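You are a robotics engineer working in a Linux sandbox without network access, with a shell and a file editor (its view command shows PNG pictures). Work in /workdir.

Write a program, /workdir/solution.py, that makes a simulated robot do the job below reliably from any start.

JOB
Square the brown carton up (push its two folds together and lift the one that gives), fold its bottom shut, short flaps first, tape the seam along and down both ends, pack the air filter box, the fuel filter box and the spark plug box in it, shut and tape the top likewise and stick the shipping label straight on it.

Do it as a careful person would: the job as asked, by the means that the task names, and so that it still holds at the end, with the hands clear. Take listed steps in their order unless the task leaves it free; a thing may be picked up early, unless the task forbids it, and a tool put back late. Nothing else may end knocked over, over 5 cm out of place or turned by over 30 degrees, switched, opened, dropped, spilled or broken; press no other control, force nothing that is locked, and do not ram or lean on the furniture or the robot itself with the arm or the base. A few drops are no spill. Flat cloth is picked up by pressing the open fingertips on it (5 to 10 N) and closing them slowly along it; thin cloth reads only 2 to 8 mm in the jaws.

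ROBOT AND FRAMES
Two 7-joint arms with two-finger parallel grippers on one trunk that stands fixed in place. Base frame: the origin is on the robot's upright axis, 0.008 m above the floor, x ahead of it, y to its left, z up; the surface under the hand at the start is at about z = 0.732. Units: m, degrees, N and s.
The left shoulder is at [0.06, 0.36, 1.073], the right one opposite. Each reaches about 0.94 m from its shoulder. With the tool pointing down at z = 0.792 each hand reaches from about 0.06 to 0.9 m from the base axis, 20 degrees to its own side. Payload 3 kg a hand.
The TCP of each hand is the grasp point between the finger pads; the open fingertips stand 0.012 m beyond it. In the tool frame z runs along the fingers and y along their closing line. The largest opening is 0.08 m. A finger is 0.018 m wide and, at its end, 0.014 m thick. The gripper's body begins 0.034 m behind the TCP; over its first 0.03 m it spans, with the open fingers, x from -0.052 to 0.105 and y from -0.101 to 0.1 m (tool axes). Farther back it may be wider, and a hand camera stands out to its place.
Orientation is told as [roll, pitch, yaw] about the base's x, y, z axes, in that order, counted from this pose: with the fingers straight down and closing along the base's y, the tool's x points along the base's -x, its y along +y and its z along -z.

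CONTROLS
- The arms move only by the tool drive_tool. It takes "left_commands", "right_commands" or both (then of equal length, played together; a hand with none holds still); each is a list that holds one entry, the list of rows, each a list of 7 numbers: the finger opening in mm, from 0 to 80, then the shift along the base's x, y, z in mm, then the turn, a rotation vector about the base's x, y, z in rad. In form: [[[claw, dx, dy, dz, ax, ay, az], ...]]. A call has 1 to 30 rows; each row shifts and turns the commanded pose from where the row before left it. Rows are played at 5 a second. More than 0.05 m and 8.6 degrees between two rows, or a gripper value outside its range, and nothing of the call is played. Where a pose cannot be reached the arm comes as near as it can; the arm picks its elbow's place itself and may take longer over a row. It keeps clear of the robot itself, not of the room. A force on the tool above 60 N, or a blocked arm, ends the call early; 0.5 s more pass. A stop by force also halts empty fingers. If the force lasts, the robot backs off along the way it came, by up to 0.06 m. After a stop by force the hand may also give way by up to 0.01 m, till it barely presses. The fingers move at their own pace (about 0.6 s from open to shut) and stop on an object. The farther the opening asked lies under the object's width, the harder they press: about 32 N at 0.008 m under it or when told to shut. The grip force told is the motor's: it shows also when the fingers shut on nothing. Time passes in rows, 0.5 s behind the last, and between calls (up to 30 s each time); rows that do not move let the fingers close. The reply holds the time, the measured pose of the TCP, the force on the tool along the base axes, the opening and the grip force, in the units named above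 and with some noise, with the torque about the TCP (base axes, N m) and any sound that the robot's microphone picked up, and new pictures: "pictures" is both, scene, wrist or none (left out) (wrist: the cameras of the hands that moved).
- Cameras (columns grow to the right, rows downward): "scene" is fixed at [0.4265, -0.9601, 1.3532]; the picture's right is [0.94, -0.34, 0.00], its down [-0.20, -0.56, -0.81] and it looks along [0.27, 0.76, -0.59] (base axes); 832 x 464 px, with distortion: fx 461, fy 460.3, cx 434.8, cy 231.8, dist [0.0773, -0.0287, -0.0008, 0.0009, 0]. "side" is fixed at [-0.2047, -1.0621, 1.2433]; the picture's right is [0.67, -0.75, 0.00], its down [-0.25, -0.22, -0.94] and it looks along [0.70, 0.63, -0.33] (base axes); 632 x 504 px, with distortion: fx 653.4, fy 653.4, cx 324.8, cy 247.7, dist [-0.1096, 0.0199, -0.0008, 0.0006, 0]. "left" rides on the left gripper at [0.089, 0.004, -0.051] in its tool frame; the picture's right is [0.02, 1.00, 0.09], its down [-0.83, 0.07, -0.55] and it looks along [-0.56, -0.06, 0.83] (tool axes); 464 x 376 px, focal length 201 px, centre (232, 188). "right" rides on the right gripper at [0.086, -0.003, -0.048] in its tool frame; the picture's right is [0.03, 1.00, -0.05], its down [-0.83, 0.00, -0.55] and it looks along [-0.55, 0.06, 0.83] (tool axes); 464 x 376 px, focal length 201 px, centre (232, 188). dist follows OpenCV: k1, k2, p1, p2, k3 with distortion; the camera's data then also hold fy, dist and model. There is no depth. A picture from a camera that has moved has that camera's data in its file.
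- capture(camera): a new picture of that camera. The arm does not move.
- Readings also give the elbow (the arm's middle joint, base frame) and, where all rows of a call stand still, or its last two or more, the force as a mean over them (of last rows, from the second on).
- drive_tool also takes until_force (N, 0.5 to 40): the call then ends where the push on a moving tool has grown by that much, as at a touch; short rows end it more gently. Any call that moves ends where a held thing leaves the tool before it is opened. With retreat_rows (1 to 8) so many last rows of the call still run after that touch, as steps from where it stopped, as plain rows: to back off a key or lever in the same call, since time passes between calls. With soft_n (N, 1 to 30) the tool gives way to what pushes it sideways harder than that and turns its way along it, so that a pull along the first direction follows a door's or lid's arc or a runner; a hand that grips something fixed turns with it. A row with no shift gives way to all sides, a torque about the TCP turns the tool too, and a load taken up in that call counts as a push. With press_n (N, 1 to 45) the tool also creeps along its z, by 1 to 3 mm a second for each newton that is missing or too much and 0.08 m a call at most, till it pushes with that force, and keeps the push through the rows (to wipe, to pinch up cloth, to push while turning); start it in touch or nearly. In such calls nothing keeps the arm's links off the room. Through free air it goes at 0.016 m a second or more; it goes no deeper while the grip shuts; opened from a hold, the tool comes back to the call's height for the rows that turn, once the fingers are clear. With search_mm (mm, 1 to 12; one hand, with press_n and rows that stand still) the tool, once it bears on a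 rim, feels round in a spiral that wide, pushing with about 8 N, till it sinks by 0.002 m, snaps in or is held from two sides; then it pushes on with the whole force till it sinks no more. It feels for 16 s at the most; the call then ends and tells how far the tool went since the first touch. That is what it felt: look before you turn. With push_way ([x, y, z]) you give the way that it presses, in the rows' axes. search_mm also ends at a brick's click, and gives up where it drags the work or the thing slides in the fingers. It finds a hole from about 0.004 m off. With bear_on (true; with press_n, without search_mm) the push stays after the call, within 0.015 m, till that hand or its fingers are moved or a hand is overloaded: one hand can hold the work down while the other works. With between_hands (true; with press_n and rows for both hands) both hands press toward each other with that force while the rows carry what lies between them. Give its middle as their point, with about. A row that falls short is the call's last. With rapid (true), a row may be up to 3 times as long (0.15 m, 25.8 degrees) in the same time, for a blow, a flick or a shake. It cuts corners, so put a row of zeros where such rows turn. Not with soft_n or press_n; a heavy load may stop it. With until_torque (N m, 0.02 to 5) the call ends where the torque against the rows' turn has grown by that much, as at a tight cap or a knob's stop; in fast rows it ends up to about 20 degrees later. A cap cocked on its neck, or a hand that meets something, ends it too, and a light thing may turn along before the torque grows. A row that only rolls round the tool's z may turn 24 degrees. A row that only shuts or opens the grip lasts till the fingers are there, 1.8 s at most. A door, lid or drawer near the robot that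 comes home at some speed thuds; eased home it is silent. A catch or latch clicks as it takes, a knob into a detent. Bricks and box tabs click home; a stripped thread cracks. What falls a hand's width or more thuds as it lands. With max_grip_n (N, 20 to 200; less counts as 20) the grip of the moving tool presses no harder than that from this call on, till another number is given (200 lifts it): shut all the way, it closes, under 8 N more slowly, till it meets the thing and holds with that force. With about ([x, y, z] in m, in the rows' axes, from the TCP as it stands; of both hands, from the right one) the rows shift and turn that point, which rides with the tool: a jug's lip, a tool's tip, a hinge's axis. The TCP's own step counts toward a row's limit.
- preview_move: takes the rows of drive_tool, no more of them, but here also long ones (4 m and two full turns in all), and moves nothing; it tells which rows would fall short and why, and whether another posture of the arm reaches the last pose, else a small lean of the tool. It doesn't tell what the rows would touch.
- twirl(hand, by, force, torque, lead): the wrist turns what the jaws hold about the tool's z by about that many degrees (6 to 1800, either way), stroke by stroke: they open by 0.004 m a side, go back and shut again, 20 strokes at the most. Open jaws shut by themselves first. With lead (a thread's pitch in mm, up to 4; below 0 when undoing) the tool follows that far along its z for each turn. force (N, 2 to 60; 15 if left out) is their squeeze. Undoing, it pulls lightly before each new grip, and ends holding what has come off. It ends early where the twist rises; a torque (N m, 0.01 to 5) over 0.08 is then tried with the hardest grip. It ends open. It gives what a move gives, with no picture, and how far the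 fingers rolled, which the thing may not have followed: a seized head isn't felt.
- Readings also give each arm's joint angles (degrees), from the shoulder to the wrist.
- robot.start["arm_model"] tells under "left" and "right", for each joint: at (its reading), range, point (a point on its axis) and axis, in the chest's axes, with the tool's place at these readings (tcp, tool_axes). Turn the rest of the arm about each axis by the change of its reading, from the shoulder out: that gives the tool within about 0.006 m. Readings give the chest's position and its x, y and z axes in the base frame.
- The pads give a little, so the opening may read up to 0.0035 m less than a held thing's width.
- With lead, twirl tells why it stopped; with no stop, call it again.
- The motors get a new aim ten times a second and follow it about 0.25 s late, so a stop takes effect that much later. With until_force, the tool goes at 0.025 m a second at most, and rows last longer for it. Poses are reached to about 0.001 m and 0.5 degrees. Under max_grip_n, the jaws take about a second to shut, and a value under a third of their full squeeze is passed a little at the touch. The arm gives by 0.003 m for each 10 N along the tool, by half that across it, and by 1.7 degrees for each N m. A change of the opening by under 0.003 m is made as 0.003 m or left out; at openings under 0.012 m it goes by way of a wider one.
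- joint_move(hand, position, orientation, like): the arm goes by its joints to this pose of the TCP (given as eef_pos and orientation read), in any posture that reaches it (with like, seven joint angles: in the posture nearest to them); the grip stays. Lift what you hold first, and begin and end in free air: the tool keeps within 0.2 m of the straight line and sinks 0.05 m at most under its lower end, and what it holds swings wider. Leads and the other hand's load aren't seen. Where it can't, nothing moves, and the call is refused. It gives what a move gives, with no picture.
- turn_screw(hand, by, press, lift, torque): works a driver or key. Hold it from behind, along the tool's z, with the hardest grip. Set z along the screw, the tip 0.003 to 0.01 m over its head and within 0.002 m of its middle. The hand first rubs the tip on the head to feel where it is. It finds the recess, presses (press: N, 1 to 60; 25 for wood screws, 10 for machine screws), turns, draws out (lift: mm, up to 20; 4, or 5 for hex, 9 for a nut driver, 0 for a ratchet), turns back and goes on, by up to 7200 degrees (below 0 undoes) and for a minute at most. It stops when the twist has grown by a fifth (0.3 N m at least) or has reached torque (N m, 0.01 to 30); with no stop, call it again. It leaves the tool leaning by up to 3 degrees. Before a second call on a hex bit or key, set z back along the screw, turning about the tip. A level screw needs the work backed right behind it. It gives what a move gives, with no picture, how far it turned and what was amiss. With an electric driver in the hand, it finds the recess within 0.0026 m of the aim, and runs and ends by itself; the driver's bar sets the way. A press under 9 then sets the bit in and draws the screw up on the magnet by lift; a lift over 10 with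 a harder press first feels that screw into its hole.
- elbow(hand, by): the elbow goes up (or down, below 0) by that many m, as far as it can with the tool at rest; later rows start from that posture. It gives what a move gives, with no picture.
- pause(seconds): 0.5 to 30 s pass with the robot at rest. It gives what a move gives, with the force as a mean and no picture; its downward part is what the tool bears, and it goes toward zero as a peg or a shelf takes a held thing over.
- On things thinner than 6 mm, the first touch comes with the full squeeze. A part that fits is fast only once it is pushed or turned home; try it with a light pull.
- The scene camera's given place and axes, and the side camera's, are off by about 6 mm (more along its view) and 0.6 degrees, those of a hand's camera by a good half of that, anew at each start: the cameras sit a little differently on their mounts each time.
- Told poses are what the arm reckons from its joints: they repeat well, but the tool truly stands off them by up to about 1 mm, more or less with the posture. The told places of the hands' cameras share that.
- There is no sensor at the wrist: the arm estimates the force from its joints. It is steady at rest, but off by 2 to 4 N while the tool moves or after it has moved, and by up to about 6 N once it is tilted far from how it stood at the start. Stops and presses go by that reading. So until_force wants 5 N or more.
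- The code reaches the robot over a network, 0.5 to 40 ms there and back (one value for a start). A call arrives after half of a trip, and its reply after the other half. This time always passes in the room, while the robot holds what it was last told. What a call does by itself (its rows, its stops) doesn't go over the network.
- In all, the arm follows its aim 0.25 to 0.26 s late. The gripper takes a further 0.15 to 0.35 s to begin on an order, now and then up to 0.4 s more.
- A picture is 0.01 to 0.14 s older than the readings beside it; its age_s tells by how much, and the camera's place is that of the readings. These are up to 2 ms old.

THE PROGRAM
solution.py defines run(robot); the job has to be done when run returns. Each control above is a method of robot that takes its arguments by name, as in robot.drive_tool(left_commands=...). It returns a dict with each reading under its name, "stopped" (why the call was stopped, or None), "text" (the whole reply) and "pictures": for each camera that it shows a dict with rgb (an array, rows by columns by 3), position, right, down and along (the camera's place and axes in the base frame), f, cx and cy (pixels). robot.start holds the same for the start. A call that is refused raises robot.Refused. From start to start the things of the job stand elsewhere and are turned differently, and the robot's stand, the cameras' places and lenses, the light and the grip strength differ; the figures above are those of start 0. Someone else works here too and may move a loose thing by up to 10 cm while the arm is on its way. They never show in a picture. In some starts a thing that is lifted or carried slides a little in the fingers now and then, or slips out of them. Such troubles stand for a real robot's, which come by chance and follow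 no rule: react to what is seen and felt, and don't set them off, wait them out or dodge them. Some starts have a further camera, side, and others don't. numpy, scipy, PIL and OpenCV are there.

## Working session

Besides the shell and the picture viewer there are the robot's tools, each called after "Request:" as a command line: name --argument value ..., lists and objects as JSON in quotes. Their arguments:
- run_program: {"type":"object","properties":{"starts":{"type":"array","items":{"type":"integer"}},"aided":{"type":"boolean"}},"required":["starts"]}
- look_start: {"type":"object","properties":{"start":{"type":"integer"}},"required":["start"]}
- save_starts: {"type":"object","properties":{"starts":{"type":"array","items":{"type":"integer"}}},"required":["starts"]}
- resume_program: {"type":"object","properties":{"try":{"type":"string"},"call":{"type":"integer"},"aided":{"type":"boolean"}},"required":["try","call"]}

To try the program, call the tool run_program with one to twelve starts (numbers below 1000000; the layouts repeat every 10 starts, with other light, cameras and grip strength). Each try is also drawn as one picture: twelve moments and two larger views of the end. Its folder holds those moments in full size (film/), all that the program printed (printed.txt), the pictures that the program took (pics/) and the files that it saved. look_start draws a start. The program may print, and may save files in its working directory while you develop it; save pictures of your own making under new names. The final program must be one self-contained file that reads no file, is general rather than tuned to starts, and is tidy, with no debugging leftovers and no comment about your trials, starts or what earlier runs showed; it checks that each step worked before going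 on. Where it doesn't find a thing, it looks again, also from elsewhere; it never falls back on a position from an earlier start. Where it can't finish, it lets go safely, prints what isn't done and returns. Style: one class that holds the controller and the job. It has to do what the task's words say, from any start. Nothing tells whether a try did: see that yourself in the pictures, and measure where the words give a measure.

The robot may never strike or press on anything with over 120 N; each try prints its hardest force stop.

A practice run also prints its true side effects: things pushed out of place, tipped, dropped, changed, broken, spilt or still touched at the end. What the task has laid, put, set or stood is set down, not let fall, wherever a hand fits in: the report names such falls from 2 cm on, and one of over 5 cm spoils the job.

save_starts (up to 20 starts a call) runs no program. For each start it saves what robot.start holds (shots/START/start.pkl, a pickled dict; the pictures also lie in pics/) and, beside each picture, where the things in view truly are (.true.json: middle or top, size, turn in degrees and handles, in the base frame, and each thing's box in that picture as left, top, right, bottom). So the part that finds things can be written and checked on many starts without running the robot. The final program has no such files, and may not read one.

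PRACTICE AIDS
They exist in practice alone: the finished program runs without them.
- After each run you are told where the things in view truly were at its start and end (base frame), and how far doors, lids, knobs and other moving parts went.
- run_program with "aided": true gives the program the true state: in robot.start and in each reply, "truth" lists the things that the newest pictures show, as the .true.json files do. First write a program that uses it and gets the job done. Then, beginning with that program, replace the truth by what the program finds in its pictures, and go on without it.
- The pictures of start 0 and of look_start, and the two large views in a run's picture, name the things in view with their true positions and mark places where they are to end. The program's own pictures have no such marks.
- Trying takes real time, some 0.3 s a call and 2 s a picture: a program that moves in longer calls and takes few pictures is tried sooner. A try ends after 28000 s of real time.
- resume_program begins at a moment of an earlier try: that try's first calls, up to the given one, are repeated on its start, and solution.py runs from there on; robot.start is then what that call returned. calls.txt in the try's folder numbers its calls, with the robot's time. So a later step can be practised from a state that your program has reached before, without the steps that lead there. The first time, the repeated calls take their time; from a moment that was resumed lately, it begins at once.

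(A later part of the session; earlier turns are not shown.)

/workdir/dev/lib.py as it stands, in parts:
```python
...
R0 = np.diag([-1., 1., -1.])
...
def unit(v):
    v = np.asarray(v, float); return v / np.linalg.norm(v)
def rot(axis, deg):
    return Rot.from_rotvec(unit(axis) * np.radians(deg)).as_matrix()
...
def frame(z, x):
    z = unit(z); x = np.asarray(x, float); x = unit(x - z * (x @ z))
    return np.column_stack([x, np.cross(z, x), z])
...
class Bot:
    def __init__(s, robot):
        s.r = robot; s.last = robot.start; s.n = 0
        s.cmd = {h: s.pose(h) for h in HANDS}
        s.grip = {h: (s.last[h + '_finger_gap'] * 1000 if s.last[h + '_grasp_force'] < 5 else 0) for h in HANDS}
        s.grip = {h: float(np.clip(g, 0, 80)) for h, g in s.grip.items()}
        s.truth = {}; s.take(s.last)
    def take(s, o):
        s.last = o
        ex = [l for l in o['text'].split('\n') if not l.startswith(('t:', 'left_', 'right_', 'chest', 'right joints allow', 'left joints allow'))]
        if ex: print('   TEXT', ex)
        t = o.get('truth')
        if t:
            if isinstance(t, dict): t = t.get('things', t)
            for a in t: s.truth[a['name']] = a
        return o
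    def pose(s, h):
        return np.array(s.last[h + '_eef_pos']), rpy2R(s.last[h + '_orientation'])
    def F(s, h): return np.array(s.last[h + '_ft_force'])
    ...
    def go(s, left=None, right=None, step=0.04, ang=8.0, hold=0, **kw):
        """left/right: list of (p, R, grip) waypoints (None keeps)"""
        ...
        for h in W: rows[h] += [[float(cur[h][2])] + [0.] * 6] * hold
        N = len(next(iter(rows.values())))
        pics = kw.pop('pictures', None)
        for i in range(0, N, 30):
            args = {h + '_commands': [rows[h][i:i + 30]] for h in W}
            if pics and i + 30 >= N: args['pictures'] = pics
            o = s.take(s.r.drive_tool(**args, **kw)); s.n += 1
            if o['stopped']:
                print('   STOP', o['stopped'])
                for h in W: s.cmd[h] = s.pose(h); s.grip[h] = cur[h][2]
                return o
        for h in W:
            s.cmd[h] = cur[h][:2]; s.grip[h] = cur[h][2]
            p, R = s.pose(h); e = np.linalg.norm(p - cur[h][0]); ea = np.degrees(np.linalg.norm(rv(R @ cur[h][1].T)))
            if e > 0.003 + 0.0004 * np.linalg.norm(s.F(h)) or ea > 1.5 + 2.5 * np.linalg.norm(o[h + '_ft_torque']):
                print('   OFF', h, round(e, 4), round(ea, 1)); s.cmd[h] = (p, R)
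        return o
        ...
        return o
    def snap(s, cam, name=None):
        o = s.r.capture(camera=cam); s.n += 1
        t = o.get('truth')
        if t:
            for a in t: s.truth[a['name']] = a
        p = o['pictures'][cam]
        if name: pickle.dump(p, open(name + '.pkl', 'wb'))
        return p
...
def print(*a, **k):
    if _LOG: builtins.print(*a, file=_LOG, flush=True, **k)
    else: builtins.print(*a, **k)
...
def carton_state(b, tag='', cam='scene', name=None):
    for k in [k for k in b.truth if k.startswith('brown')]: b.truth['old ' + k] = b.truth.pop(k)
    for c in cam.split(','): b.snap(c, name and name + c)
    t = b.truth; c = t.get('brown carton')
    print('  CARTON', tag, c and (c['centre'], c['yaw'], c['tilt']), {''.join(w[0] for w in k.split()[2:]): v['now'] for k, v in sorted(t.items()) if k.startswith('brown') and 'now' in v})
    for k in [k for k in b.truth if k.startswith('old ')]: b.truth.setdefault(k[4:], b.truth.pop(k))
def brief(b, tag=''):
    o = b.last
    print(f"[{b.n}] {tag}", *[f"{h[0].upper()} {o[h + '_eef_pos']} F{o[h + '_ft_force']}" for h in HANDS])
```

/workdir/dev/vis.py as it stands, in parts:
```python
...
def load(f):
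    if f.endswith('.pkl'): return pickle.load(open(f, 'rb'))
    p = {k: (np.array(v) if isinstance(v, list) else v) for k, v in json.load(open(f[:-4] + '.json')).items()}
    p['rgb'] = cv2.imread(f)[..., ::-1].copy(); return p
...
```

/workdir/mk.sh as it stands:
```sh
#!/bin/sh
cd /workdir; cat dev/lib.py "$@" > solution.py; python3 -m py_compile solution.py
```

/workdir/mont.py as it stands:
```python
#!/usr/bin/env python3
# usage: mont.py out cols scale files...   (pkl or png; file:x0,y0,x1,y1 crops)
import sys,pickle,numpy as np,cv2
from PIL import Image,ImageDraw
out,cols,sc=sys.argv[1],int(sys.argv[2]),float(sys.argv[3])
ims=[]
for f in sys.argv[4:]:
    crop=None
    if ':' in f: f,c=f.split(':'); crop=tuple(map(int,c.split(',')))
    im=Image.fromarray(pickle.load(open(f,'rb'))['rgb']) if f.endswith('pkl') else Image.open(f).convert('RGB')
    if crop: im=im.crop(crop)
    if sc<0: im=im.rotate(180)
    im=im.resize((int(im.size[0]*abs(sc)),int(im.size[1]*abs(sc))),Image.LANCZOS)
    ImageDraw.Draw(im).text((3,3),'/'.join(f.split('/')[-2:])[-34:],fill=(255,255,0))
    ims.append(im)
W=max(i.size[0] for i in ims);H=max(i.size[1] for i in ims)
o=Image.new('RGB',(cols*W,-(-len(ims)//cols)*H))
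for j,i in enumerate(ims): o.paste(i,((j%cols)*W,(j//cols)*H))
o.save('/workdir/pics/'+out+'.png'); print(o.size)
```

View /workdir/pics/b.png

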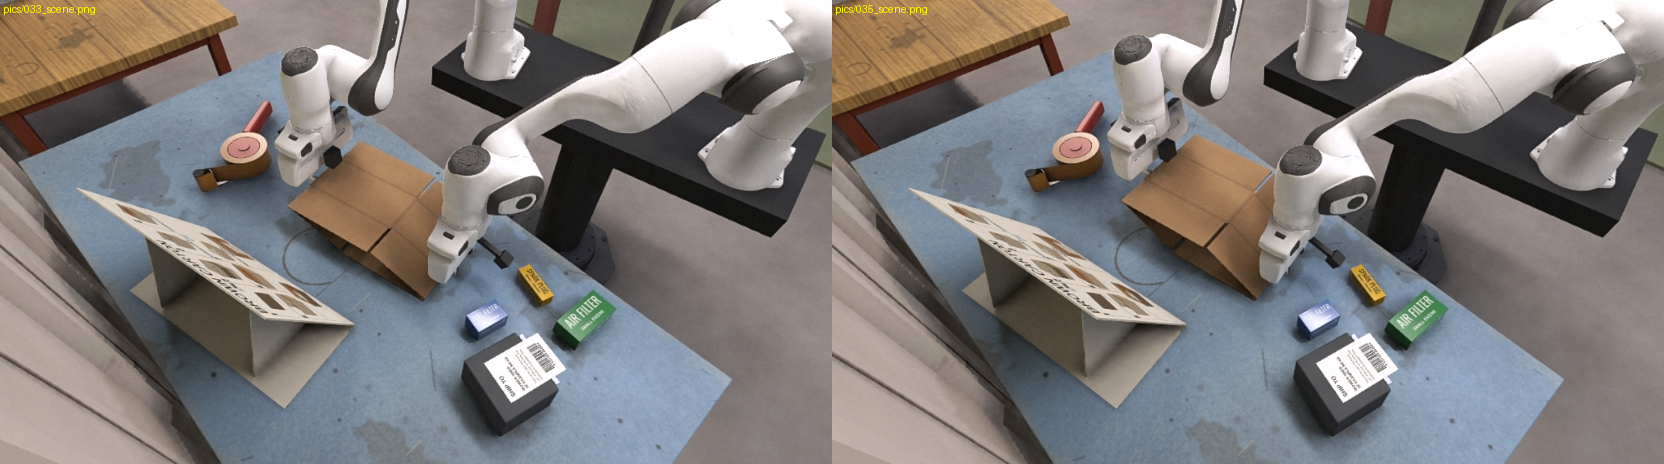

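```bash
cd /workdir; python3 - <<'E'
s=open('dev/lib.py').read()
s=s.replace("if e > 0.003 + 0.0004 * np.linalg.norm(s.F(h)) or ea > 1.5 + 2.5 * np.linalg.norm(o[h + '_ft_torque']):","if h + ' hand out of reach' in o['text'] or e > 0.003 + 0.0009 * np.linalg.norm(s.F(h)) or ea > 1.5 + 0.08*np.linalg.norm(s.F(h)) + 2.5 * np.linalg.norm(o[h + '_ft_torque']):")
s+='''
def mark(b, name, **kw):
    b.S.update(kw)
    pickle.dump(dict(cmd=b.cmd, grip=b.grip, truth=b.truth, n=b.n, S=b.S), open(f'state_{b.n}.pkl', 'wb'))
    print('MARK', name, b.n)
def restore(b, run, n):
    b.__dict__.update(pickle.load(open(f'/workdir/runs/{run}/state_{n}.pkl', 'rb')))
'''
s=s.replace("s.truth = {}; s.take","s.S = {}; s.truth = {}; s.take").replace("""    def snap(s,""","""    def wait(s, t):
        s.take(s.r.pause(seconds=t)); s.n += 1
    def snap(s,""")
open('dev/lib.py','w').write(s)
E
cat > dev/e4.py <<'E'
def run(robot):
    b = Bot(robot)
    c = b.truth['brown carton']; zt = c['foot_top_z'][0]; yaw = c['yaw']
    O = np.array(c['centre']); O[2] = zt; u = rot(Z, yaw) @ X; w = np.cross(Z, u)
    RL = frame(-Z, -u); RR = frame(-Z, u)
    L = O - u * 0.1185 + Z * 0.0135; R = O + u * 0.269 + Z * 0.0135
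    b.go(left=(L - u * 0.01 + Z * 0.1, RL, 50), right=(R + u * 0.01 + Z * 0.1, RR, 50))
    b.go(left=(L - u * 0.01, RL), right=(R + u * 0.01, RR), step=0.02, hold=2); brief(b)
    d = 0.018
    b.go(left=(L + u * d, RL), right=(R - u * d, RR), step=0.005, hold=2); brief(b)
    def arc(th): return R + 0.15 * (u * (np.cos(np.radians(th)) - 1) + Z * (np.sin(np.radians(th)) - np.sin(np.radians(2))))
    for th, d in ((5, 0.018), (10, 0.014), (15, 0.01), (20, 0.008), (30, 0.006), (40, 0.005), (50, 0.005)):
        b.go(left=(L + u * d, RL), right=[(arc(th) - u * d, RR)], step=0.01, hold=2); brief(b); carton_state(b, th)
    mark(b, 'open50', O=O, u=u, w=w, zt=zt, L=L, R=R)
    for th, d in ((45, 0.004), (40, 0.003), (35, 0.002), (30, 0.002), (20, 0.0), (20, -0.01)):
        b.go(left=(L + u * d, RL), right=[(arc(th) - u * d, RR)], step=0.01, hold=2); brief(b); carton_state(b, th)
    b.wait(30); carton_state(b, 'wait')
E
./mk.sh dev/e4.py
```

```text
(no output)
```

Request:
run_program --starts '[16]' --aided true

```text
start 16: the program ran to its end; ended at 56 s after 31 calls; force stops 0; side effects: none; picture: runs/008_start16/film.png
truly, at the start (base frame, m): brown carton middle [0.703, -0.138, 0.747], turned -86.0 degrees; air filter box middle [0.68, 0.252, 0.765], turned 167.0 degrees; brown carton inside top [0.658, -0.141, 0.824], turned -86.0 degrees; fuel filter box middle [0.796, 0.106, 0.765], turned 158.0 degrees; spark plug box middle [0.667, 0.14, 0.759], turned 64.0 degrees; shipping label middle [0.857, 0.215, 0.821], turned -112.0 degrees; brown carton back bottom flap middle [0.625, -0.294, 0.756], turned to 0.0 degrees (shut 90.0, open 0.0); brown carton right bottom flap middle [0.632, -0.328, 0.75], turned to -0.0 degrees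 (shut 90.0, open 0.0); brown carton back wall middle [0.714, -0.287, 0.756], turned to 178.0 degrees (shut 90.0, open 0.0); brown carton right wall middle [0.716, -0.322, 0.75], turned to 2.0 degrees (shut 90.0, open 0.0); brown carton front bottom flap middle [0.614, -0.144, 0.747], turned to 0.0 degrees (shut 90.0, open 0.0); brown carton left bottom flap middle [0.616, -0.109, 0.754], turned to 0.0 degrees (shut 90.0, open 0.0); brown carton back top flap middle [0.802, -0.281, 0.756], turned to 0.0 degrees (shut 90.0, open 0.0); brown carton left wall middle [0.7, -0.103, 0.754], turned to 2.0 degrees (shut 90.0, open 0.0); brown carton right top flap middle [0.801, -0.316, 0.75], turned to -0.0 degrees (shut 90.0, open 0.0); label feeder middle [0.881, 0.205, 0.783], turned -112.0 degrees
truly, at the end (base frame, m): brown carton middle [0.704, -0.139, 0.747], turned -86.0 degrees; air filter box middle [0.68, 0.252, 0.765], turned 167.0 degrees; brown carton inside top [0.659, -0.142, 0.824], turned -86.0 degrees; fuel filter box middle [0.796, 0.106, 0.765], turned 158.0 degrees; spark plug box middle [0.667, 0.14, 0.759], turned 64.0 degrees; shipping label middle [0.857, 0.215, 0.821], turned -112.0 degrees; brown carton left wall middle [0.701, -0.1, 0.774], turned to 17.5 degrees (shut 90.0, open 0.0); brown carton right wall middle [0.717, -0.321, 0.77], turned to 17.5 degrees (shut 90.0, open 0.0); brown carton left top flap middle [0.786, -0.094, 0.774], turned to 0.0 degrees (shut 90.0, open 0.0); brown carton left bottom flap middle [0.616, -0.106, 0.774], turned to 0.0 degrees (shut 90.0, open 0.0); brown carton right bottom flap middle [0.633, -0.327, 0.77], turned to -0.0 degrees (shut 90.0, open 0.0); brown carton back wall middle [0.714, -0.282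, 0.796], turned to 162.5 degrees (shut 90.0, open 0.0); brown carton right top flap middle [0.802, -0.314, 0.77], turned to -0.0 degrees (shut 90.0, open 0.0); brown carton back bottom flap middle [0.626, -0.288, 0.796], turned to 0.0 degrees (shut 90.0, open 0.0); brown carton back top flap middle [0.803, -0.275, 0.796], turned to 0.0 degrees (shut 90.0, open 0.0); brown carton front top flap middle [0.792, -0.132, 0.747], turned to 0.0 degrees (shut 90.0, open 0.0)
truly, parts that move: brown carton back bottom flap turns from 90 (shut) to 0 (open) degrees: 0 at the start, 0 to 0 on the way, 0 at the end; brown carton right bottom flap turns from 90 (shut) to 0 (open) degrees: -0 at the start, -0 to -0 on the way, -0 at the end; brown carton back wall turns from 90 (shut) to 0 (open) degrees: 178 at the start, 126.8 to 178 on the way, 162.5 at the end; brown carton right wall turns from 90 (shut) to 0 (open) degrees: 2 at the start, 2 to 53.2 on the way, 17.5 at the end; brown carton front bottom flap turns from 90 (shut) to 0 (open) degrees: 0 at the start, 0 to 0 on the way, 0 at the end; brown carton left bottom flap turns from 90 (shut) to 0 (open) degrees: 0 at the start, 0 to 0 on the way, 0 at the end; brown carton back top flap turns from 90 (shut) to 0 (open) degrees: 0 at the start, 0 to 0 on the way, 0 at the end; brown carton left wall turns from 90 (shut) to 0 (open) degrees: 2 at the start, 2 to 53.3 on the way, 17.5 at the end
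```

```bash
cd /workdir; R=$(ls -d runs/* | tail -1); cat $R/log.txt | sed "s/ T \[.*//; s/'.[bt]f': -\?0.0,\? \?//g" | cut -c1-220
```

```text
[2]  L [0.6936, -0.01, 0.7587] F[1.5, 1.6, 0.9] R [0.7213, -0.416, 0.7592] F[-0.2, 0.0, 0.6]
[3]  L [0.6992, -0.0217, 0.7594] F[-4.4, 37.9, 7.9] R [0.7208, -0.4077, 0.7614] F[2.3, -34.3, 0.4]
[4]  L [0.6993, -0.0217, 0.7594] F[-3.4, 37.8, 7.8] R [0.7211, -0.4073, 0.7695] F[3.5, -34.6, 1.2]
  CARTON 5 ([0.706, -0.14, 0.747], -87.0, 0) {'bw': 174.2, 'lw': 5.8, 'rw': 5.8}
[6]  L [0.6991, -0.0212, 0.7592] F[-1.1, 30.4, 5.8] R [0.7212, -0.4049, 0.7832] F[2.3, -26.9, 1.4]
  CARTON 10 ([0.706, -0.14, 0.747], -86.0, 0) {'bw': 168.1, 'lw': 11.9, 'rw': 11.9}
[8]  L [0.6983, -0.0209, 0.7594] F[0.4, 21.9, 3.9] R [0.7214, -0.4014, 0.7956] F[2.6, -19.8, 2.0]
  CARTON 15 ([0.706, -0.14, 0.747], -86.0, 0) {'bw': 162.2, 'lw': 17.8, 'rw': 17.8}
[10]  L [0.697, -0.0208, 0.7591] F[0.6, 17.3, 3.6] R [0.7206, -0.397, 0.8084] F[1.9, -15.0, 1.5]
  CARTON 20 ([0.705, -0.14, 0.747], -86.0, 0) {'bw': 157.1, 'lw': 23.0, 'rw': 23.0}
[12]  L [0.6969, -0.0206, 0.759] F[0.7, 14.6, 2.7] R [0.7201, -0.3854, 0.832] F[0.2, -12.1, 2.5]
  CARTON 30 ([0.705, -0.14, 0.747], -86.0, 0) {'bw': 146.8, 'lw': 33.2, 'rw': 33.2}
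[14]  L [0.6966, -0.0203, 0.7587] F[0.9, 12.3, 1.8] R [0.7193, -0.3694, 0.8538] F[0.7, -8.5, 3.3]
  CARTON 40 ([0.705, -0.14, 0.747], -86.0, 0) {'bw': 136.4, 'lw': 43.6, 'rw': 43.6}
[16]  L [0.6976, -0.0212, 0.7614] F[0.3, 12.1, 3.4] R [0.7178, -0.3528, 0.8708] F[0.5, -9.3, -0.6]
  CARTON 50 ([0.705, -0.142, 0.747], -86.0, 0) {'bw': 126.8, 'lw': 53.3, 'rw': 53.2}
MARK open50 17
[18]  L [0.6969, -0.0218, 0.7619] F[2.1, 7.7, 2.7] R [0.7189, -0.3613, 0.8639] F[1.9, -4.9, 5.1]
  CARTON 45 ([0.705, -0.142, 0.747], -86.0, 0) {'bw': 130.9, 'lw': 49.1, 'rw': 49.1}
[20]  L [0.6961, -0.0215, 0.762] F[-0.2, 7.2, 4.0] R [0.7195, -0.3712, 0.8533] F[0.5, -4.5, 3.7]
  CARTON 40 ([0.705, -0.142, 0.747], -86.0, 0) {'bw': 136.5, 'lw': 43.5, 'rw': 43.5}
[22]  L [0.696, -0.0212, 0.7615] F[0.8, 4.5, 2.5] R [0.7201, -0.3796, 0.8424] F[0.1, -4.6, 3.3]
  CARTON 35 ([0.704, -0.141, 0.747], -86.0, 0) {'bw': 141.9, 'lw': 38.1, 'rw': 38.1}
[24]  L [0.6961, -0.0211, 0.7613] F[2.0, 5.4, 1.9] R [0.7202, -0.3866, 0.8313] F[1.8, -4.3, 3.3]
  CARTON 30 ([0.704, -0.141, 0.747], -86.0, 0) {'bw': 147.1, 'lw': 32.9, 'rw': 32.9}
[26]  L [0.6955, -0.0201, 0.7602] F[1.5, 3.4, 0.9] R [0.7208, -0.3977, 0.8064] F[0.3, -2.7, 0.6]
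  CARTON 20 ([0.704, -0.139, 0.747], -86.0, 0) {'bw': 157.7, 'lw': 22.3, 'rw': 22.3}
[28]  L [0.6948, -0.0103, 0.7591] F[2.1, 1.5, 0.1] R [0.7214, -0.4067, 0.8053] F[0.3, 0.0, -0.8]
  CARTON 20 ([0.704, -0.139, 0.747], -86.0, 0) {'bw': 162.5, 'lw': 17.5, 'rw': 17.5}
  CARTON wait ([0.704, -0.139, 0.747], -86.0, 0) {'bw': 162.5, 'lw': 17.5, 'rw': 17.5}
```

```bash
cd /workdir; cat > dev/e4.py <<'E'
def run(robot):
    b = Bot(robot)
    c = b.truth['brown carton']; zt = c['foot_top_z'][0]; yaw = c['yaw']
    O = np.array(c['centre']); O[2] = zt; u = rot(Z, yaw) @ X; w = np.cross(Z, u)
    RL = frame(-Z, -u); g = 0.035
    def nest(th, d, down=None):
        t = np.radians(th); be = np.radians(np.interp(th, [2, 10, 90], [12, 12, 40]))
        uc = 0.11 + 0.15 * np.cos(t) + 0.0032 * np.sin(t); za = 0.0064 + 0.15 * np.sin(t)
        ub = uc - g * np.sin(be) * min(np.tan(be), 1 / np.tan(t))
        zt_ = -np.sin(be) * u - np.cos(be) * Z
        mid = O + u * (ub - g / 2 * np.cos(be)) + Z * (za - g / 2 * np.sin(be))
        dg = unit(u * (uc + 0.11) + Z * za)
        return mid - 0.012 * zt_ - d * dg - Z * (down or 0), frame(zt_, -w), g * 1000
    def stop(th):
        t = np.radians(th)
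        return O + Z * 0.0135 - u * max(0.1185, 0.113 + 0.052 - 0.06 / np.tan(t))
    L = stop(2); R, RR, _ = nest(2, 0)
    b.go(left=(L - u * 0.01 + Z * 0.1, RL, 50), right=(R + u * 0.01 + Z * 0.1, RR, 35))
    b.go(left=(L - u * 0.01, RL), right=(R + u * 0.01 + Z * 0.001, RR), step=0.02, hold=2); brief(b)
    for th, d in ((2, 0.018), (6, 0.018), (12, 0.014), (20, 0.008), (30, 0.006), (40, 0.005), (50, 0.005), (60, 0.005), (70, 0.005), (80, 0.005), (90, 0.005)):
        b.go(left=(stop(th) + u * d, RL), right=nest(th, d), step=0.01, hold=2); brief(b)
        if th in (6, 30, 60, 80, 90): carton_state(b, th)
    b.go(right=nest(90, 0.003, 0.008), hold=2); brief(b)
    b.go(left=[(stop(90) - u * 0.02, RL), (stop(90) - u * 0.05 + Z * 0.1, RL), (stop(90) - u * 0.15 + Z * 0.25, RL)]); brief(b); carton_state(b, 'left off')
    mark(b, 'open90', O=O, u=u, w=w, zt=zt)
    for th in (100, 110, 120, 130):
        b.go(right=nest(th, 0.002, 0.004), step=0.01, hold=2); brief(b); carton_state(b, th)
    mark(b, 'open130')
    for th in (120, 110, 100, 90, 80):
        b.go(right=nest(th, -0.002, -0.002), step=0.01, hold=2); brief(b); carton_state(b, th)
    b.go(right=nest(80, -0.05, -0.05), step=0.01); carton_state(b, 'off')
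    b.wait(30); carton_state(b, 'wait')
    mark(b, 'squared')
E
./mk.sh dev/e4.py
cat > lg.sh <<'E'
#!/bin/sh
cd /workdir; R=$(ls -d runs/* | tail -1); echo $R; cat $R/log.txt | sed "s/ T \[.*gap/ gap/; s/'.[bt]f': -\?0.[0-4],\? \?//g" | cut -c1-240; tail -n 12 $R/printed.txt
E
chmod +x lg.sh
```

```text
(no output)
```

Request:
run_program --starts '[16]' --aided true

```text
start 16: the program ran to its end; ended at 73 s after 43 calls; force stops 1, the hardest at 63 N; side effects: none; picture: runs/009_start16/film.png
truly, at the start (base frame, m): brown carton middle [0.703, -0.138, 0.747], turned -86.0 degrees; air filter box middle [0.68, 0.252, 0.765], turned 167.0 degrees; brown carton inside top [0.658, -0.141, 0.824], turned -86.0 degrees; fuel filter box middle [0.796, 0.106, 0.765], turned 158.0 degrees; spark plug box middle [0.667, 0.14, 0.759], turned 64.0 degrees; shipping label middle [0.857, 0.215, 0.821], turned -112.0 degrees; brown carton back bottom flap middle [0.625, -0.294, 0.756], turned to 0.0 degrees (shut 90.0, open 0.0); brown carton right bottom flap middle [0.632, -0.328, 0.75], turned to -0.0 degrees (shut 90.0, open 0.0); brown carton back wall middle [0.714, -0.287, 0.756], turned to 178.0 degrees (shut 90.0, open 0.0); brown carton right wall middle [0.716, -0.322, 0.75], turned to 2.0 degrees (shut 90.0, open 0.0); brown carton front bottom flap middle [0.614, -0.144, 0.747], turned to 0.0 degrees (shut 90.0, open 0.0); brown carton left bottom flap middle [0.616, -0.109, 0.754], turned to 0.0 degrees (shut 90.0, open 0.0); brown carton back top flap middle [0.802, -0.281, 0.756], turned to 0.0 degrees (shut 90.0, open 0.0); brown carton left wall middle [0.7, -0.103, 0.754], turned to 2.0 degrees (shut 90.0, open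 0.0); brown carton right top flap middle [0.801, -0.316, 0.75], turned to -0.0 degrees (shut 90.0, open 0.0); label feeder middle [0.881, 0.205, 0.783], turned -112.0 degrees
truly, at the end (base frame, m): brown carton middle [0.703, -0.096, 0.747], turned -85.0 degrees; air filter box middle [0.68, 0.252, 0.765], turned 167.0 degrees; brown carton inside top [0.658, -0.1, 0.824], turned -85.0 degrees; fuel filter box middle [0.796, 0.106, 0.765], turned 158.0 degrees; spark plug box middle [0.667, 0.14, 0.759], turned 64.0 degrees; shipping label middle [0.857, 0.215, 0.821], turned -112.0 degrees; brown carton right wall middle [0.719, -0.28, 0.75], turned to 2.0 degrees (shut 90.0, open 0.0); brown carton back wall middle [0.716, -0.245, 0.756], turned to 178.0 degrees (shut 90.0, open 0.0); brown carton right bottom flap middle [0.634, -0.287, 0.75], turned to 0.0 degrees (shut 90.0, open 0.0); brown carton back bottom flap middle [0.627, -0.253, 0.756], turned to 0.4 degrees (shut 90.0, open 0.0); brown carton right top flap middle [0.803, -0.273, 0.75], turned to -0.0 degrees (shut 90.0, open 0.0); brown carton back top flap middle [0.804, -0.237, 0.756], turned to 0.5 degrees (shut 90.0, open 0.0); label feeder middle [0.881, 0.205, 0.783], turned -112.0 degrees; brown carton front bottom flap middle [0.614, -0.103, 0.747], turned to 0.0 degrees (shut 90.0, open 0.0); brown carton front top flap middle [0.791, -0.088, 0.747], turned to 0.0 degrees (shut 90.0, open 0.0); brown carton left wall middle [0.7, -0.061, 0.754], turned to 2.0 degrees (shut 90.0, open 0.0)
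truly, parts that move: brown carton back bottom flap turns from 90 (shut) to 0 (open) degrees: 0 at the start, 0 to 0.5 on the way, 0.4 at the end; brown carton right bottom flap turns from 90 (shut) to 0 (open) degrees: -0 at the start, -0.1 to -0 on the way, 0 at the end; brown carton back wall turns from 90 (shut) to 0 (open) degrees: 178 at the start, 178 to 178 on the way, 178 at the end; brown carton right wall turns from 90 (shut) to 0 (open) degrees: 2 at the start, 2 to 2 on the way, 2 at the end; brown carton front bottom flap turns from 90 (shut) to 0 (open) degrees: 0 at the start, -0.2 to 0 on the way, 0 at the end; brown carton left bottom flap turns from 90 (shut) to 0 (open) degrees: 0 at the start, 0 to 0.3 on the way, 0.3 at the end; brown carton back top flap turns from 90 (shut) to 0 (open) degrees: 0 at the start, 0 to 0.5 on the way, 0.5 at the end; brown carton left wall turns from 90 (shut) to 0 (open) degrees: 2 at the start, 2 to 2.1 on the way, 2 at the end
```

```bash
cd /workdir; ./lg.sh;  R=$(ls -d runs/* | tail -1); ./mont.py b 4 1 $(ls $R/pics/*scene.png | sed -n '3p;5p;6p;7p;9p;11p;14p;17p' | sed 's/$/:180,20,620,400/')
```

```text
runs/009_start16
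[2]  L [0.6936, -0.0097, 0.7585] F[1.8, 1.2, 0.8] R [0.7201, -0.3913, 0.7668] F[0.1, 0.2, -0.2]
[3]  L [0.7002, -0.0215, 0.7586] F[-1.4, 35.8, 6.1] R [0.7192, -0.3823, 0.7669] F[2.5, -32.1, -0.4]
[4]  L [0.7003, -0.0215, 0.7586] F[-1.5, 35.9, 6.1] R [0.7192, -0.3817, 0.7765] F[2.1, -31.8, -1.1]
  CARTON 6 ([0.703, -0.14, 0.75], -86.0, 2) {'bw': 178.0, 'lw': 2.0, 'rw': 2.0}
[6]  L [0.699, -0.0207, 0.7582] F[0.0, 29.4, 4.3] R [0.7191, -0.3808, 0.7925] F[1.7, -27.6, 0.6]
[7]  L [0.6972, -0.0185, 0.7584] F[0.4, 21.6, 3.1] R [0.7196, -0.378, 0.8119] F[1.5, -20.3, 0.7]
[8]  L [0.698, -0.0148, 0.7583] F[0.0, 23.5, 3.1] R [0.7194, -0.3716, 0.8357] F[3.1, -23.7, 2.1]
  CARTON 30 ([0.703, -0.132, 0.767], -86.0, 11) {'bw': 178.0, 'lw': 2.0, 'rw': 2.0}
[10]  L [0.6984, -0.01, 0.7581] F[-1.9, 28.8, 4.0] R [0.7198, -0.3624, 0.8589] F[3.1, -33.0, 6.8]
[11]  L [0.6997, -0.0048, 0.7585] F[-4.1, 39.5, 5.9] R [0.7206, -0.3521, 0.8796] F[2.4, -43.1, 12.0]
[12]  L [0.6995, 0.009, 0.7582] F[-1.3, 43.9, 5.0] R [0.7198, -0.3337, 0.8961] F[3.0, -48.8, 14.4]
  CARTON 60 ([0.705, -0.104, 0.785], -86.0, 20) {'bw': 178.0, 'lw': 2.1, 'rw': 2.0}
[14]  L [0.699, 0.0229, 0.7582] F[-2.3, 44.3, 7.2] R [0.7195, -0.317, 0.9069] F[4.5, -51.6, 19.0]
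   TEXT ['stops so far: 1, the hardest at 63 N', 'stopped in row 4 (right hand): the force on the tool passed its limit at 63 N (the readings are from after the stop); the commanded pose is now the measured one']
   STOP stopped in row 4 (right hand): the force on the tool passed its limit at 63 N (the readings are from after the stop); the commanded pose is now the measured one
[15]  L [0.6985, 0.0322, 0.7584] F[0.8, 0.5, 2.0] R [0.7196, -0.3023, 0.9097] F[0.8, 1.0, -1.4]
  CARTON 80 ([0.705, -0.087, 0.749], -86.0, 1) {'bw': 178.0, 'lw': 2.0, 'rw': 2.0}
   TEXT ['stops so far: 1, the hardest at 63 N']
[17]  L [0.6913, 0.0234, 0.7592] F[0.3, 1.7, -0.3] R [0.7106, -0.2435, 0.8998] F[1.3, 0.4, -1.7]
  CARTON 90 ([0.703, -0.096, 0.747], -85.0, 0) {'btf': 0.5, 'bw': 178.0, 'lw': 2.0, 'rw': 2.0}
   TEXT ['stops so far: 1, the hardest at 63 N']
[19]  L [0.6913, 0.0234, 0.7592] F[0.2, 1.7, -0.4] R [0.7113, -0.2444, 0.8931] F[0.9, 1.2, -1.0]
   TEXT ['stops so far: 1, the hardest at 63 N']
[20]  L [0.6801, 0.1781, 1.009] F[1.0, 1.0, -1.2] R [0.711, -0.2453, 0.8928] F[1.0, 1.5, -1.8]
  CARTON left off ([0.703, -0.096, 0.747], -85.0, 0) {'btf': 0.5, 'bw': 178.0, 'lw': 2.0, 'rw': 2.0}
MARK open90 21
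   TEXT ['stops so far: 1, the hardest at 63 N']
[22]  L [0.6802, 0.1777, 1.0088] F[0.8, 1.6, -1.3] R [0.7098, -0.2234, 0.8953] F[0.5, 0.9, -1.7]
  CARTON 100 ([0.703, -0.096, 0.747], -85.0, 0) {'btf': 0.5, 'bw': 178.0, 'lw': 2.0, 'rw': 2.0}
   TEXT ['stops so far: 1, the hardest at 63 N']
[24]  L [0.6802, 0.1779, 1.0088] F[0.7, 1.7, -1.3] R [0.7079, -0.2023, 0.8882] F[0.4, 0.5, -0.9]
  CARTON 110 ([0.703, -0.096, 0.747], -85.0, 0) {'btf': 0.5, 'bw': 178.0, 'lw': 2.0, 'rw': 2.0}
   TEXT ['stops so far: 1, the hardest at 63 N']
[26]  L [0.6802, 0.1777, 1.0088] F[0.6, 1.8, -1.2] R [0.707, -0.1838, 0.8772] F[1.0, -0.2, -0.4]
  CARTON 120 ([0.703, -0.096, 0.747], -85.0, 0) {'btf': 0.5, 'bw': 178.0, 'lw': 2.0, 'rw': 2.0}
   TEXT ['stops so far: 1, the hardest at 63 N']
[28]  L [0.6802, 0.1777, 1.0088] F[0.5, 1.6, -0.6] R [0.7056, -0.1678, 0.8619] F[0.8, 0.1, -0.9]
  CARTON 130 ([0.703, -0.096, 0.747], -85.0, 0) {'btf': 0.5, 'bw': 178.0, 'lw': 2.0, 'rw': 2.0}
MARK open130 29
   TEXT ['stops so far: 1, the hardest at 63 N']
[30]  L [0.6802, 0.1777, 1.0088] F[0.6, 1.8, -0.6] R [0.7068, -0.1868, 0.8854] F[0.9, 1.9, -2.1]
  CARTON 120 ([0.703, -0.096, 0.747], -85.0, 0) {'btf': 0.5, 'bw': 178.0, 'lw': 2.0, 'rw': 2.0}
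   TEXT ['stops so far: 1, the hardest at 63 N']
[32]  L [0.6802, 0.1777, 1.0088] F[1.0, 1.9, -0.1] R [0.7077, -0.2054, 0.8969] F[1.2, 1.5, -1.8]
  CARTON 110 ([0.703, -0.096, 0.747], -85.0, 0) {'btf': 0.5, 'bw': 178.0, 'lw': 2.0, 'rw': 2.0}
   TEXT ['stops so far: 1, the hardest at 63 N']
[34]  L [0.6802, 0.1777, 1.0088] F[1.1, 1.9, 0.0] R [0.7095, -0.2271, 0.903] F[1.9, 1.9, -1.3]
  CARTON 100 ([0.703, -0.096, 0.747], -85.0, 0) {'btf': 0.5, 'bw': 178.0, 'lw': 2.0, 'rw': 2.0}
   TEXT ['stops so far: 1, the hardest at 63 N']
[36]  L [0.6802, 0.1776, 1.0088] F[1.1, 2.0, 0.0] R [0.7108, -0.2492, 0.9053] F[1.0, 2.4, -1.7]
  CARTON 90 ([0.703, -0.096, 0.747], -85.0, 0) {'btf': 0.5, 'bw': 178.0, 'lw': 2.0, 'rw': 2.0}
   TEXT ['stops so far: 1, the hardest at 63 N']
[38]  L [0.6802, 0.1777, 1.0088] F[0.8, 2.1, 0.1] R [0.712, -0.27, 0.9045] F[0.5, 1.3, -1.5]
  CARTON 80 ([0.703, -0.096, 0.747], -85.0, 0) {'btf': 0.5, 'bw': 178.0, 'lw': 2.0, 'rw': 2.0}
   TEXT ['stops so far: 1, the hardest at 63 N']
  CARTON off ([0.703, -0.096, 0.747], -85.0, 0) {'btf': 0.5, 'bw': 178.0, 'lw': 2.0, 'rw': 2.0}
   TEXT ['stops so far: 1, the hardest at 63 N']
  CARTON wait ([0.703, -0.096, 0.747], -85.0, 0) {'btf': 0.5, 'bw': 178.0, 'lw': 2.0, 'rw': 2.0}
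MARK squared 43
(1760, 760)
```

View /workdir/pics/b.png

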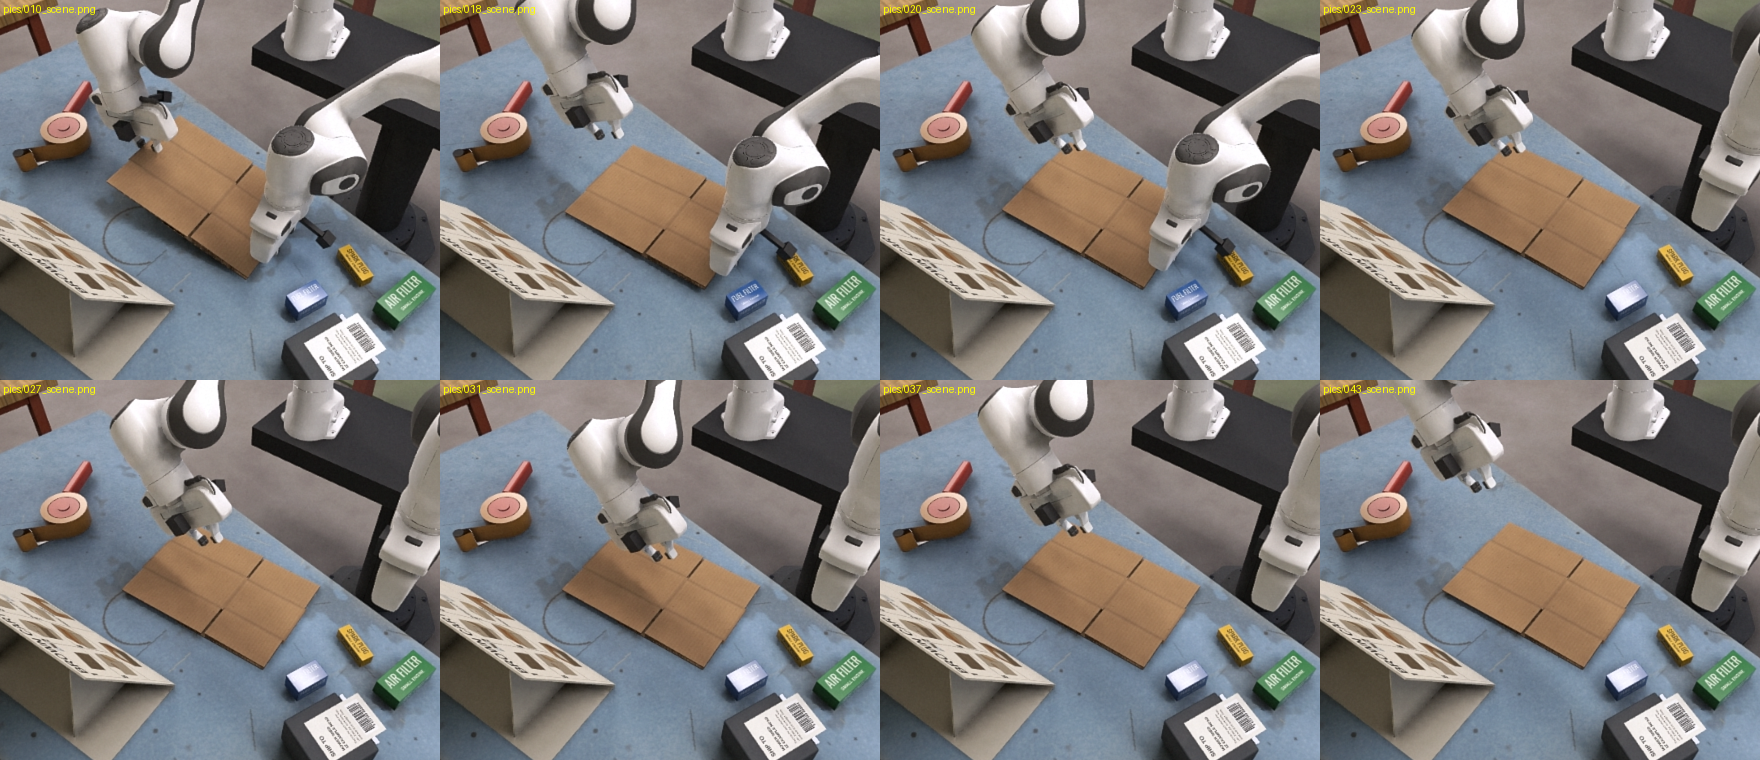

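```bash
cd /workdir; sed -i "s/'chest', 'right joints allow'/'chest', 'stops so far', 'stopped in', 'right joints allow'/; s/print('   STOP', o\['stopped'\])/print('   STOP', o['stopped'][:90])/" dev/lib.py; cat > dev/e5.py <<'E'
def run(robot):
    b = Bot(robot)
    zt = b.truth['brown carton']['foot_top_z'][0]
    P = np.array([0.7, -0.55, zt]); out = []
    def touch(R, h0, tag):
        b.go(right=(P + Z * (h0 + 0.02), R, 0))
        b.go(right=(P + Z * (h0 - 0.05), R, 0), until_force=6, step=0.003)
        b.go(right=(b.cmd['right'][0] - Z * 0.001, None, 0), hold=1)
        p, Rm = b.pose('right'); n = Rm.T @ -Z
        print(tag, 'n', n, 'h', round(p[2] - zt, 4), b.F('right'), b.last['right_ft_torque']); out.append((n, p[2] - zt))
        b.go(right=(p + Z * 0.03, R, 0)); b.cmd['right'] = b.pose('right')
        return p[2] - zt
    for name, Rb, angs in (('-x', frame(-Z, Y), (0, 5, 10, 15, 20, 30, 40, 45, 50, 55, 60, 70, 80)), ('y', R0, (5, 10, 15, 20, 25, 30, 40, 50, 70)), ('+x', frame(-Z, -Y), (5, 10, 20, 25, 30, 45, 60))):
        b.go(right=(P + Z * 0.15, None, 0)); b.go(right=(P + Z * 0.15, Rb, 0)); h = 0.0125
        for a in angs:
            h = touch(rot(X, a) @ Rb, h + 0.02, f'{name} {a}')
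    pickle.dump(out, open('sup.pkl', 'wb'))
E
./mk.sh dev/e5.py
```

```text
(no output)
```

Request:
run_program --starts '[7]' --aided true

```text
start 7: the program ran to its end; ended at 190 s after 122 calls; force stops 0; side effects: none; picture: runs/010_start7/film.png
truly, at the start (base frame, m): brown carton middle [0.726, -0.034, 0.739], turned -82.0 degrees; air filter box middle [0.591, 0.195, 0.759], turned 64.0 degrees; brown carton inside top [0.682, -0.04, 0.816], turned -82.0 degrees; fuel filter box middle [0.64, 0.332, 0.759], turned 108.0 degrees; spark plug box middle [0.894, 0.14, 0.752], turned 132.0 degrees; shipping label middle [0.85, 0.282, 0.812], turned -80.0 degrees; brown carton left bottom flap middle [0.637, -0.011, 0.746], turned to 0.0 degrees (shut 90.0, open 0.0); brown carton front bottom flap middle [0.638, -0.047, 0.739], turned to 0.0 degrees (shut 90.0, open 0.0); brown carton back bottom flap middle [0.659, -0.195, 0.748], turned to 0.0 degrees (shut 90.0, open 0.0); brown carton right bottom flap middle [0.668, -0.229, 0.742], turned to -0.0 degrees (shut 90.0, open 0.0); brown carton left wall middle [0.721, 0.001, 0.746], turned to 2.0 degrees (shut 90.0, open 0.0); brown carton back wall middle [0.747, -0.182, 0.748], turned to 178.0 degrees (shut 90.0, open 0.0); brown carton right wall middle [0.752, -0.217, 0.742], turned to 2.0 degrees (shut 90.0, open 0.0); brown carton left top flap middle [0.805, 0.013, 0.746], turned to 0.0 degrees (shut 90.0, open 0.0)
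truly, at the end (base frame, m): brown carton middle [0.726, -0.034, 0.739], turned -82.0 degrees; air filter box middle [0.591, 0.195, 0.759], turned 64.0 degrees; brown carton inside top [0.682, -0.04, 0.816], turned -82.0 degrees; fuel filter box middle [0.64, 0.332, 0.759], turned 108.0 degrees; spark plug box middle [0.894, 0.14, 0.752], turned 132.0 degrees; shipping label middle [0.85, 0.282, 0.812], turned -80.0 degrees; red tape gun middle [0.897, -0.438, 0.766], turned 77.0 degrees; brown carton right bottom flap middle [0.668, -0.229, 0.742], turned to -0.0 degrees (shut 90.0, open 0.0); brown carton right wall middle [0.752, -0.217, 0.742], turned to 2.0 degrees (shut 90.0, open 0.0); brown carton back bottom flap middle [0.659, -0.195, 0.748], turned to 0.0 degrees (shut 90.0, open 0.0); brown carton back wall middle [0.747, -0.182, 0.748], turned to 178.0 degrees (shut 90.0, open 0.0); brown carton right top flap middle [0.836, -0.205, 0.742], turned to -0.0 degrees (shut 90.0, open 0.0); brown carton back top flap middle [0.835, -0.17, 0.748], turned to 0.0 degrees (shut 90.0, open 0.0)
truly, parts that move: brown carton left bottom flap turns from 90 (shut) to 0 (open) degrees: 0 at the start, 0 to 0 on the way, 0 at the end; brown carton front bottom flap turns from 90 (shut) to 0 (open) degrees: 0 at the start, 0 to 0 on the way, 0 at the end; brown carton back bottom flap turns from 90 (shut) to 0 (open) degrees: 0 at the start, 0 to 0 on the way, 0 at the end; brown carton right bottom flap turns from 90 (shut) to 0 (open) degrees: -0 at the start, -0 to -0 on the way, -0 at the end; brown carton left wall turns from 90 (shut) to 0 (open) degrees: 2 at the start, 2 to 2 on the way, 2 at the end; brown carton back wall turns from 90 (shut) to 0 (open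) degrees: 178 at the start, 178 to 178 on the way, 178 at the end; brown carton right wall turns from 90 (shut) to 0 (open) degrees: 2 at the start, 2 to 2 on the way, 2 at the end; brown carton left top flap turns from 90 (shut) to 0 (open) degrees: 0 at the start, 0 to 0 on the way, 0 at the end
```

```bash
cd /workdir; ./lg.sh | grep -v STOP
```

```text
runs/010_start7
-x 0 n [-0.0017 -0.0017  1.    ] h 0.0118 [2.3 1.4 3.6] [0.04, -0.07, 0.14]
-x 5 n [-0.0872 -0.0017  0.9962] h 0.0123 [0.6 1.1 2.5] [-0.15, 0.07, 0.07]
-x 10 n [-0.1754  0.0017  0.9845] h 0.013 [-0.6 -0.6  2.4] [0.17, -0.13, -0.01]
-x 15 n [-0.2571  0.0034  0.9664] h 0.0135 [-2.8  0.6  3.5] [-0.08, -0.18, 0.02]
-x 20 n [-0.342   0.      0.9397] h 0.0139 [-0.6  0.8  3. ] [-0.04, 0.02, 0.02]
-x 30 n [-0.5015 -0.0015  0.8652] h 0.0143 [-0.6  0.8  3.5] [0.24, -0.16, 0.0]
-x 40 n [-0.6441  0.0013  0.7649] h 0.0143 [-2.1 -0.3  3.1] [-0.03, -0.04, -0.16]
-x 45 n [-0.7022 -0.0012  0.712 ] h 0.0144 [-2.1  2.   4.1] [0.0, -0.02, -0.03]
-x 50 n [-0.7638  0.0034  0.6454] h 0.014 [-0.8  1.2  3.6] [0.12, -0.02, -0.05]
-x 55 n [-0.8181  0.002   0.575 ] h 0.016 [-0.4 -0.1  2.9] [0.1, 0.03, -0.03]
-x 60 n [-0.8643 -0.0026  0.503 ] h 0.0215 [-0.9  2.4  3.3] [-0.1, 0.04, -0.07]
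-x 70 n [-0.9397  0.0018  0.342 ] h 0.0327 [1.7 1.5 0.2] [0.06, 0.16, 0.17]
-x 80 n [-0.9836  0.0022  0.1805] h 0.0424 [-2.6  2.7  6.6] [-0.28, -0.04, -0.21]
y 5 n [-0.0017 -0.0872  0.9962] h 0.0126 [-1.5  2.3  2.6] [-0.18, -0.13, 0.07]
y 10 n [ 0.0035 -0.165   0.9863] h 0.0135 [-0.7  0.   2.1] [0.06, -0.14, 0.04]
y 15 n [ 0.0035 -0.2554  0.9668] h 0.0146 [-1.2  0.2  3.3] [0.08, -0.2, -0.05]
y 20 n [-0.0017 -0.3404  0.9403] h 0.0156 [-2.1  2.2  2.7] [-0.13, -0.28, -0.09]
y 25 n [ 0.0017 -0.4242  0.9056] h 0.0162 [-0.6  0.7  2.3] [0.04, 0.04, 0.12]
y 30 n [ 0.     -0.4985  0.8669] h 0.0164 [-1.6  1.5  3.3] [0.0, -0.08, -0.03]
y 40 n [ 0.0017 -0.6414  0.7672] h 0.0327 [-0.8 -1.6  1.9] [-0.21, -0.12, -0.03]
y 50 n [-0.     -0.757   0.6534] h 0.0475 [0.1 2.  3.9] [-0.25, -0.03, -0.06]
y 70 n [ 0.0017 -0.9397  0.342 ] h 0.0789 [-1.5  1.1  3.1] [0.16, 0.04, -0.24]
+x 5 n [0.0854 0.0017 0.9963] h 0.0126 [-0.6  0.3  3. ] [0.05, -0.04, 0.09]
+x 10 n [ 0.1754 -0.0034  0.9845] h 0.0129 [-2.3  1.7  4.8] [-0.17, -0.24, -0.16]
+x 20 n [ 0.342  -0.0033  0.9397] h 0.014 [-2.1  0.6  3.4] [0.02, -0.11, -0.2]
+x 25 n [0.4258 0.     0.9048] h 0.0144 [-1.1  1.1  1.8] [0.08, -0.03, 0.07]
+x 30 n [0.497  0.003  0.8678] h 0.0148 [-1.3 -0.4  2. ] [0.15, -0.03, -0.01]
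+x 45 n [0.7009 0.0012 0.7132] h 0.0312 [-0.8  0.9  3.7] [-0.3, 0.08, 0.07]
+x 60 n [ 0.8625 -0.0018  0.506 ] h 0.0586 [-0.9  2.1  4.3] [-0.37, -0.15, -0.24]
```

```bash
cd /workdir
cat > dev/e6.py <<'E'
def run(robot):
    b = Bot(robot)
    c = b.truth['brown carton']; zt = c['foot_top_z'][0]; yaw = c['yaw']
    O = np.array(c['centre']); O[2] = 0; u = rot(Z, yaw) @ X; w = np.cross(Z, u)
    def edge(side, be, uu, h):
        be = np.radians(be); R = frame(-np.cos(be) * Z - side * np.sin(be) * u, side * u)
        return O + u * uu + Z * (h + z0[side]) - R @ [-0.0087, 0, 0.0117], R, 50
    z0 = {-1: zt, 1: zt}
    b.go(left=edge(-1, 0, -0.125, 0.08), right=edge(1, 0, 0.275, 0.08))
    b.go(left=edge(-1, 0, -0.125, 0.008), right=edge(1, 0, 0.275, 0.008))
    for h, sd in (('left', -1), ('right', 1)):
        b.go(**{h: (b.cmd[h][0] - 0.02 * Z, None)}, until_force=6, step=0.003); b.go(**{h: (b.cmd[h][0] - 0.001 * Z, None)}, hold=1)
        z0[sd] = b.pose(h)[0][2] - 0.0117
    print(z0, zt)
    def ang():
        b.snap('scene'); return b.truth['brown carton left wall']['now']
    for bl, hl, br, hr in ((9, 0.003, 15, 0.006), (9, 0.003, 15, 0.0075), (9, 0.003, 15, 0.009), (9, 0.003, 15, 0.0105), (5, 0.002, 15, 0.008), (14, 0.0045, 15, 0.008), (0, 0.001, 15, 0.008), (9, 0.003, 5, 0.007), (9, 0.003, 0, 0.001), (9, 0.003, -8, 0.002)):
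        b.go(left=edge(-1, bl, -0.116, hl + 0.001), right=edge(1, br, 0.266, hr), hold=1)
        b.go(left=edge(-1, bl, -0.116, hl), right=edge(1, br, 0.266, hr), hold=1)
        d = 0.003
        b.go(left=edge(-1, bl, -0.11 + d, hl), right=edge(1, br, 0.26 - d, hr), step=0.004, hold=1)
        hh = [round(1000 * ((b.pose(h)[0] + b.pose(h)[1] @ [-0.0087, 0, 0.0117])[2] - z0[sd]), 1) for h, sd in (('left', -1), ('right', 1))]
        res = []
        for d in (0.003, 0.005, 0.008, 0.012, 0.016, 0.02):
            b.go(left=edge(-1, bl, -0.11 + d, hl), right=edge(1, br, 0.26 - d, hr + 0.006), step=0.004, hold=1)
            f = round(float(b.F('right') @ u), 1); a = ang(); res.append((f, a))
            if a > 3: break
        b.go(left=edge(-1, bl, -0.11 + 0.004, hl), right=edge(1, br, 0.26 - 0.004, hr - 0.001), step=0.004)
        b.go(left=edge(-1, bl, -0.116, hl), right=edge(1, br, 0.266, hr - 0.001), step=0.004)
        print('TRIAL', (bl, hl, br, hr), hh, res, 'after', ang(), b.truth['brown carton']['centre'])
E
./mk.sh dev/e6.py
```

```text
(no output)
```

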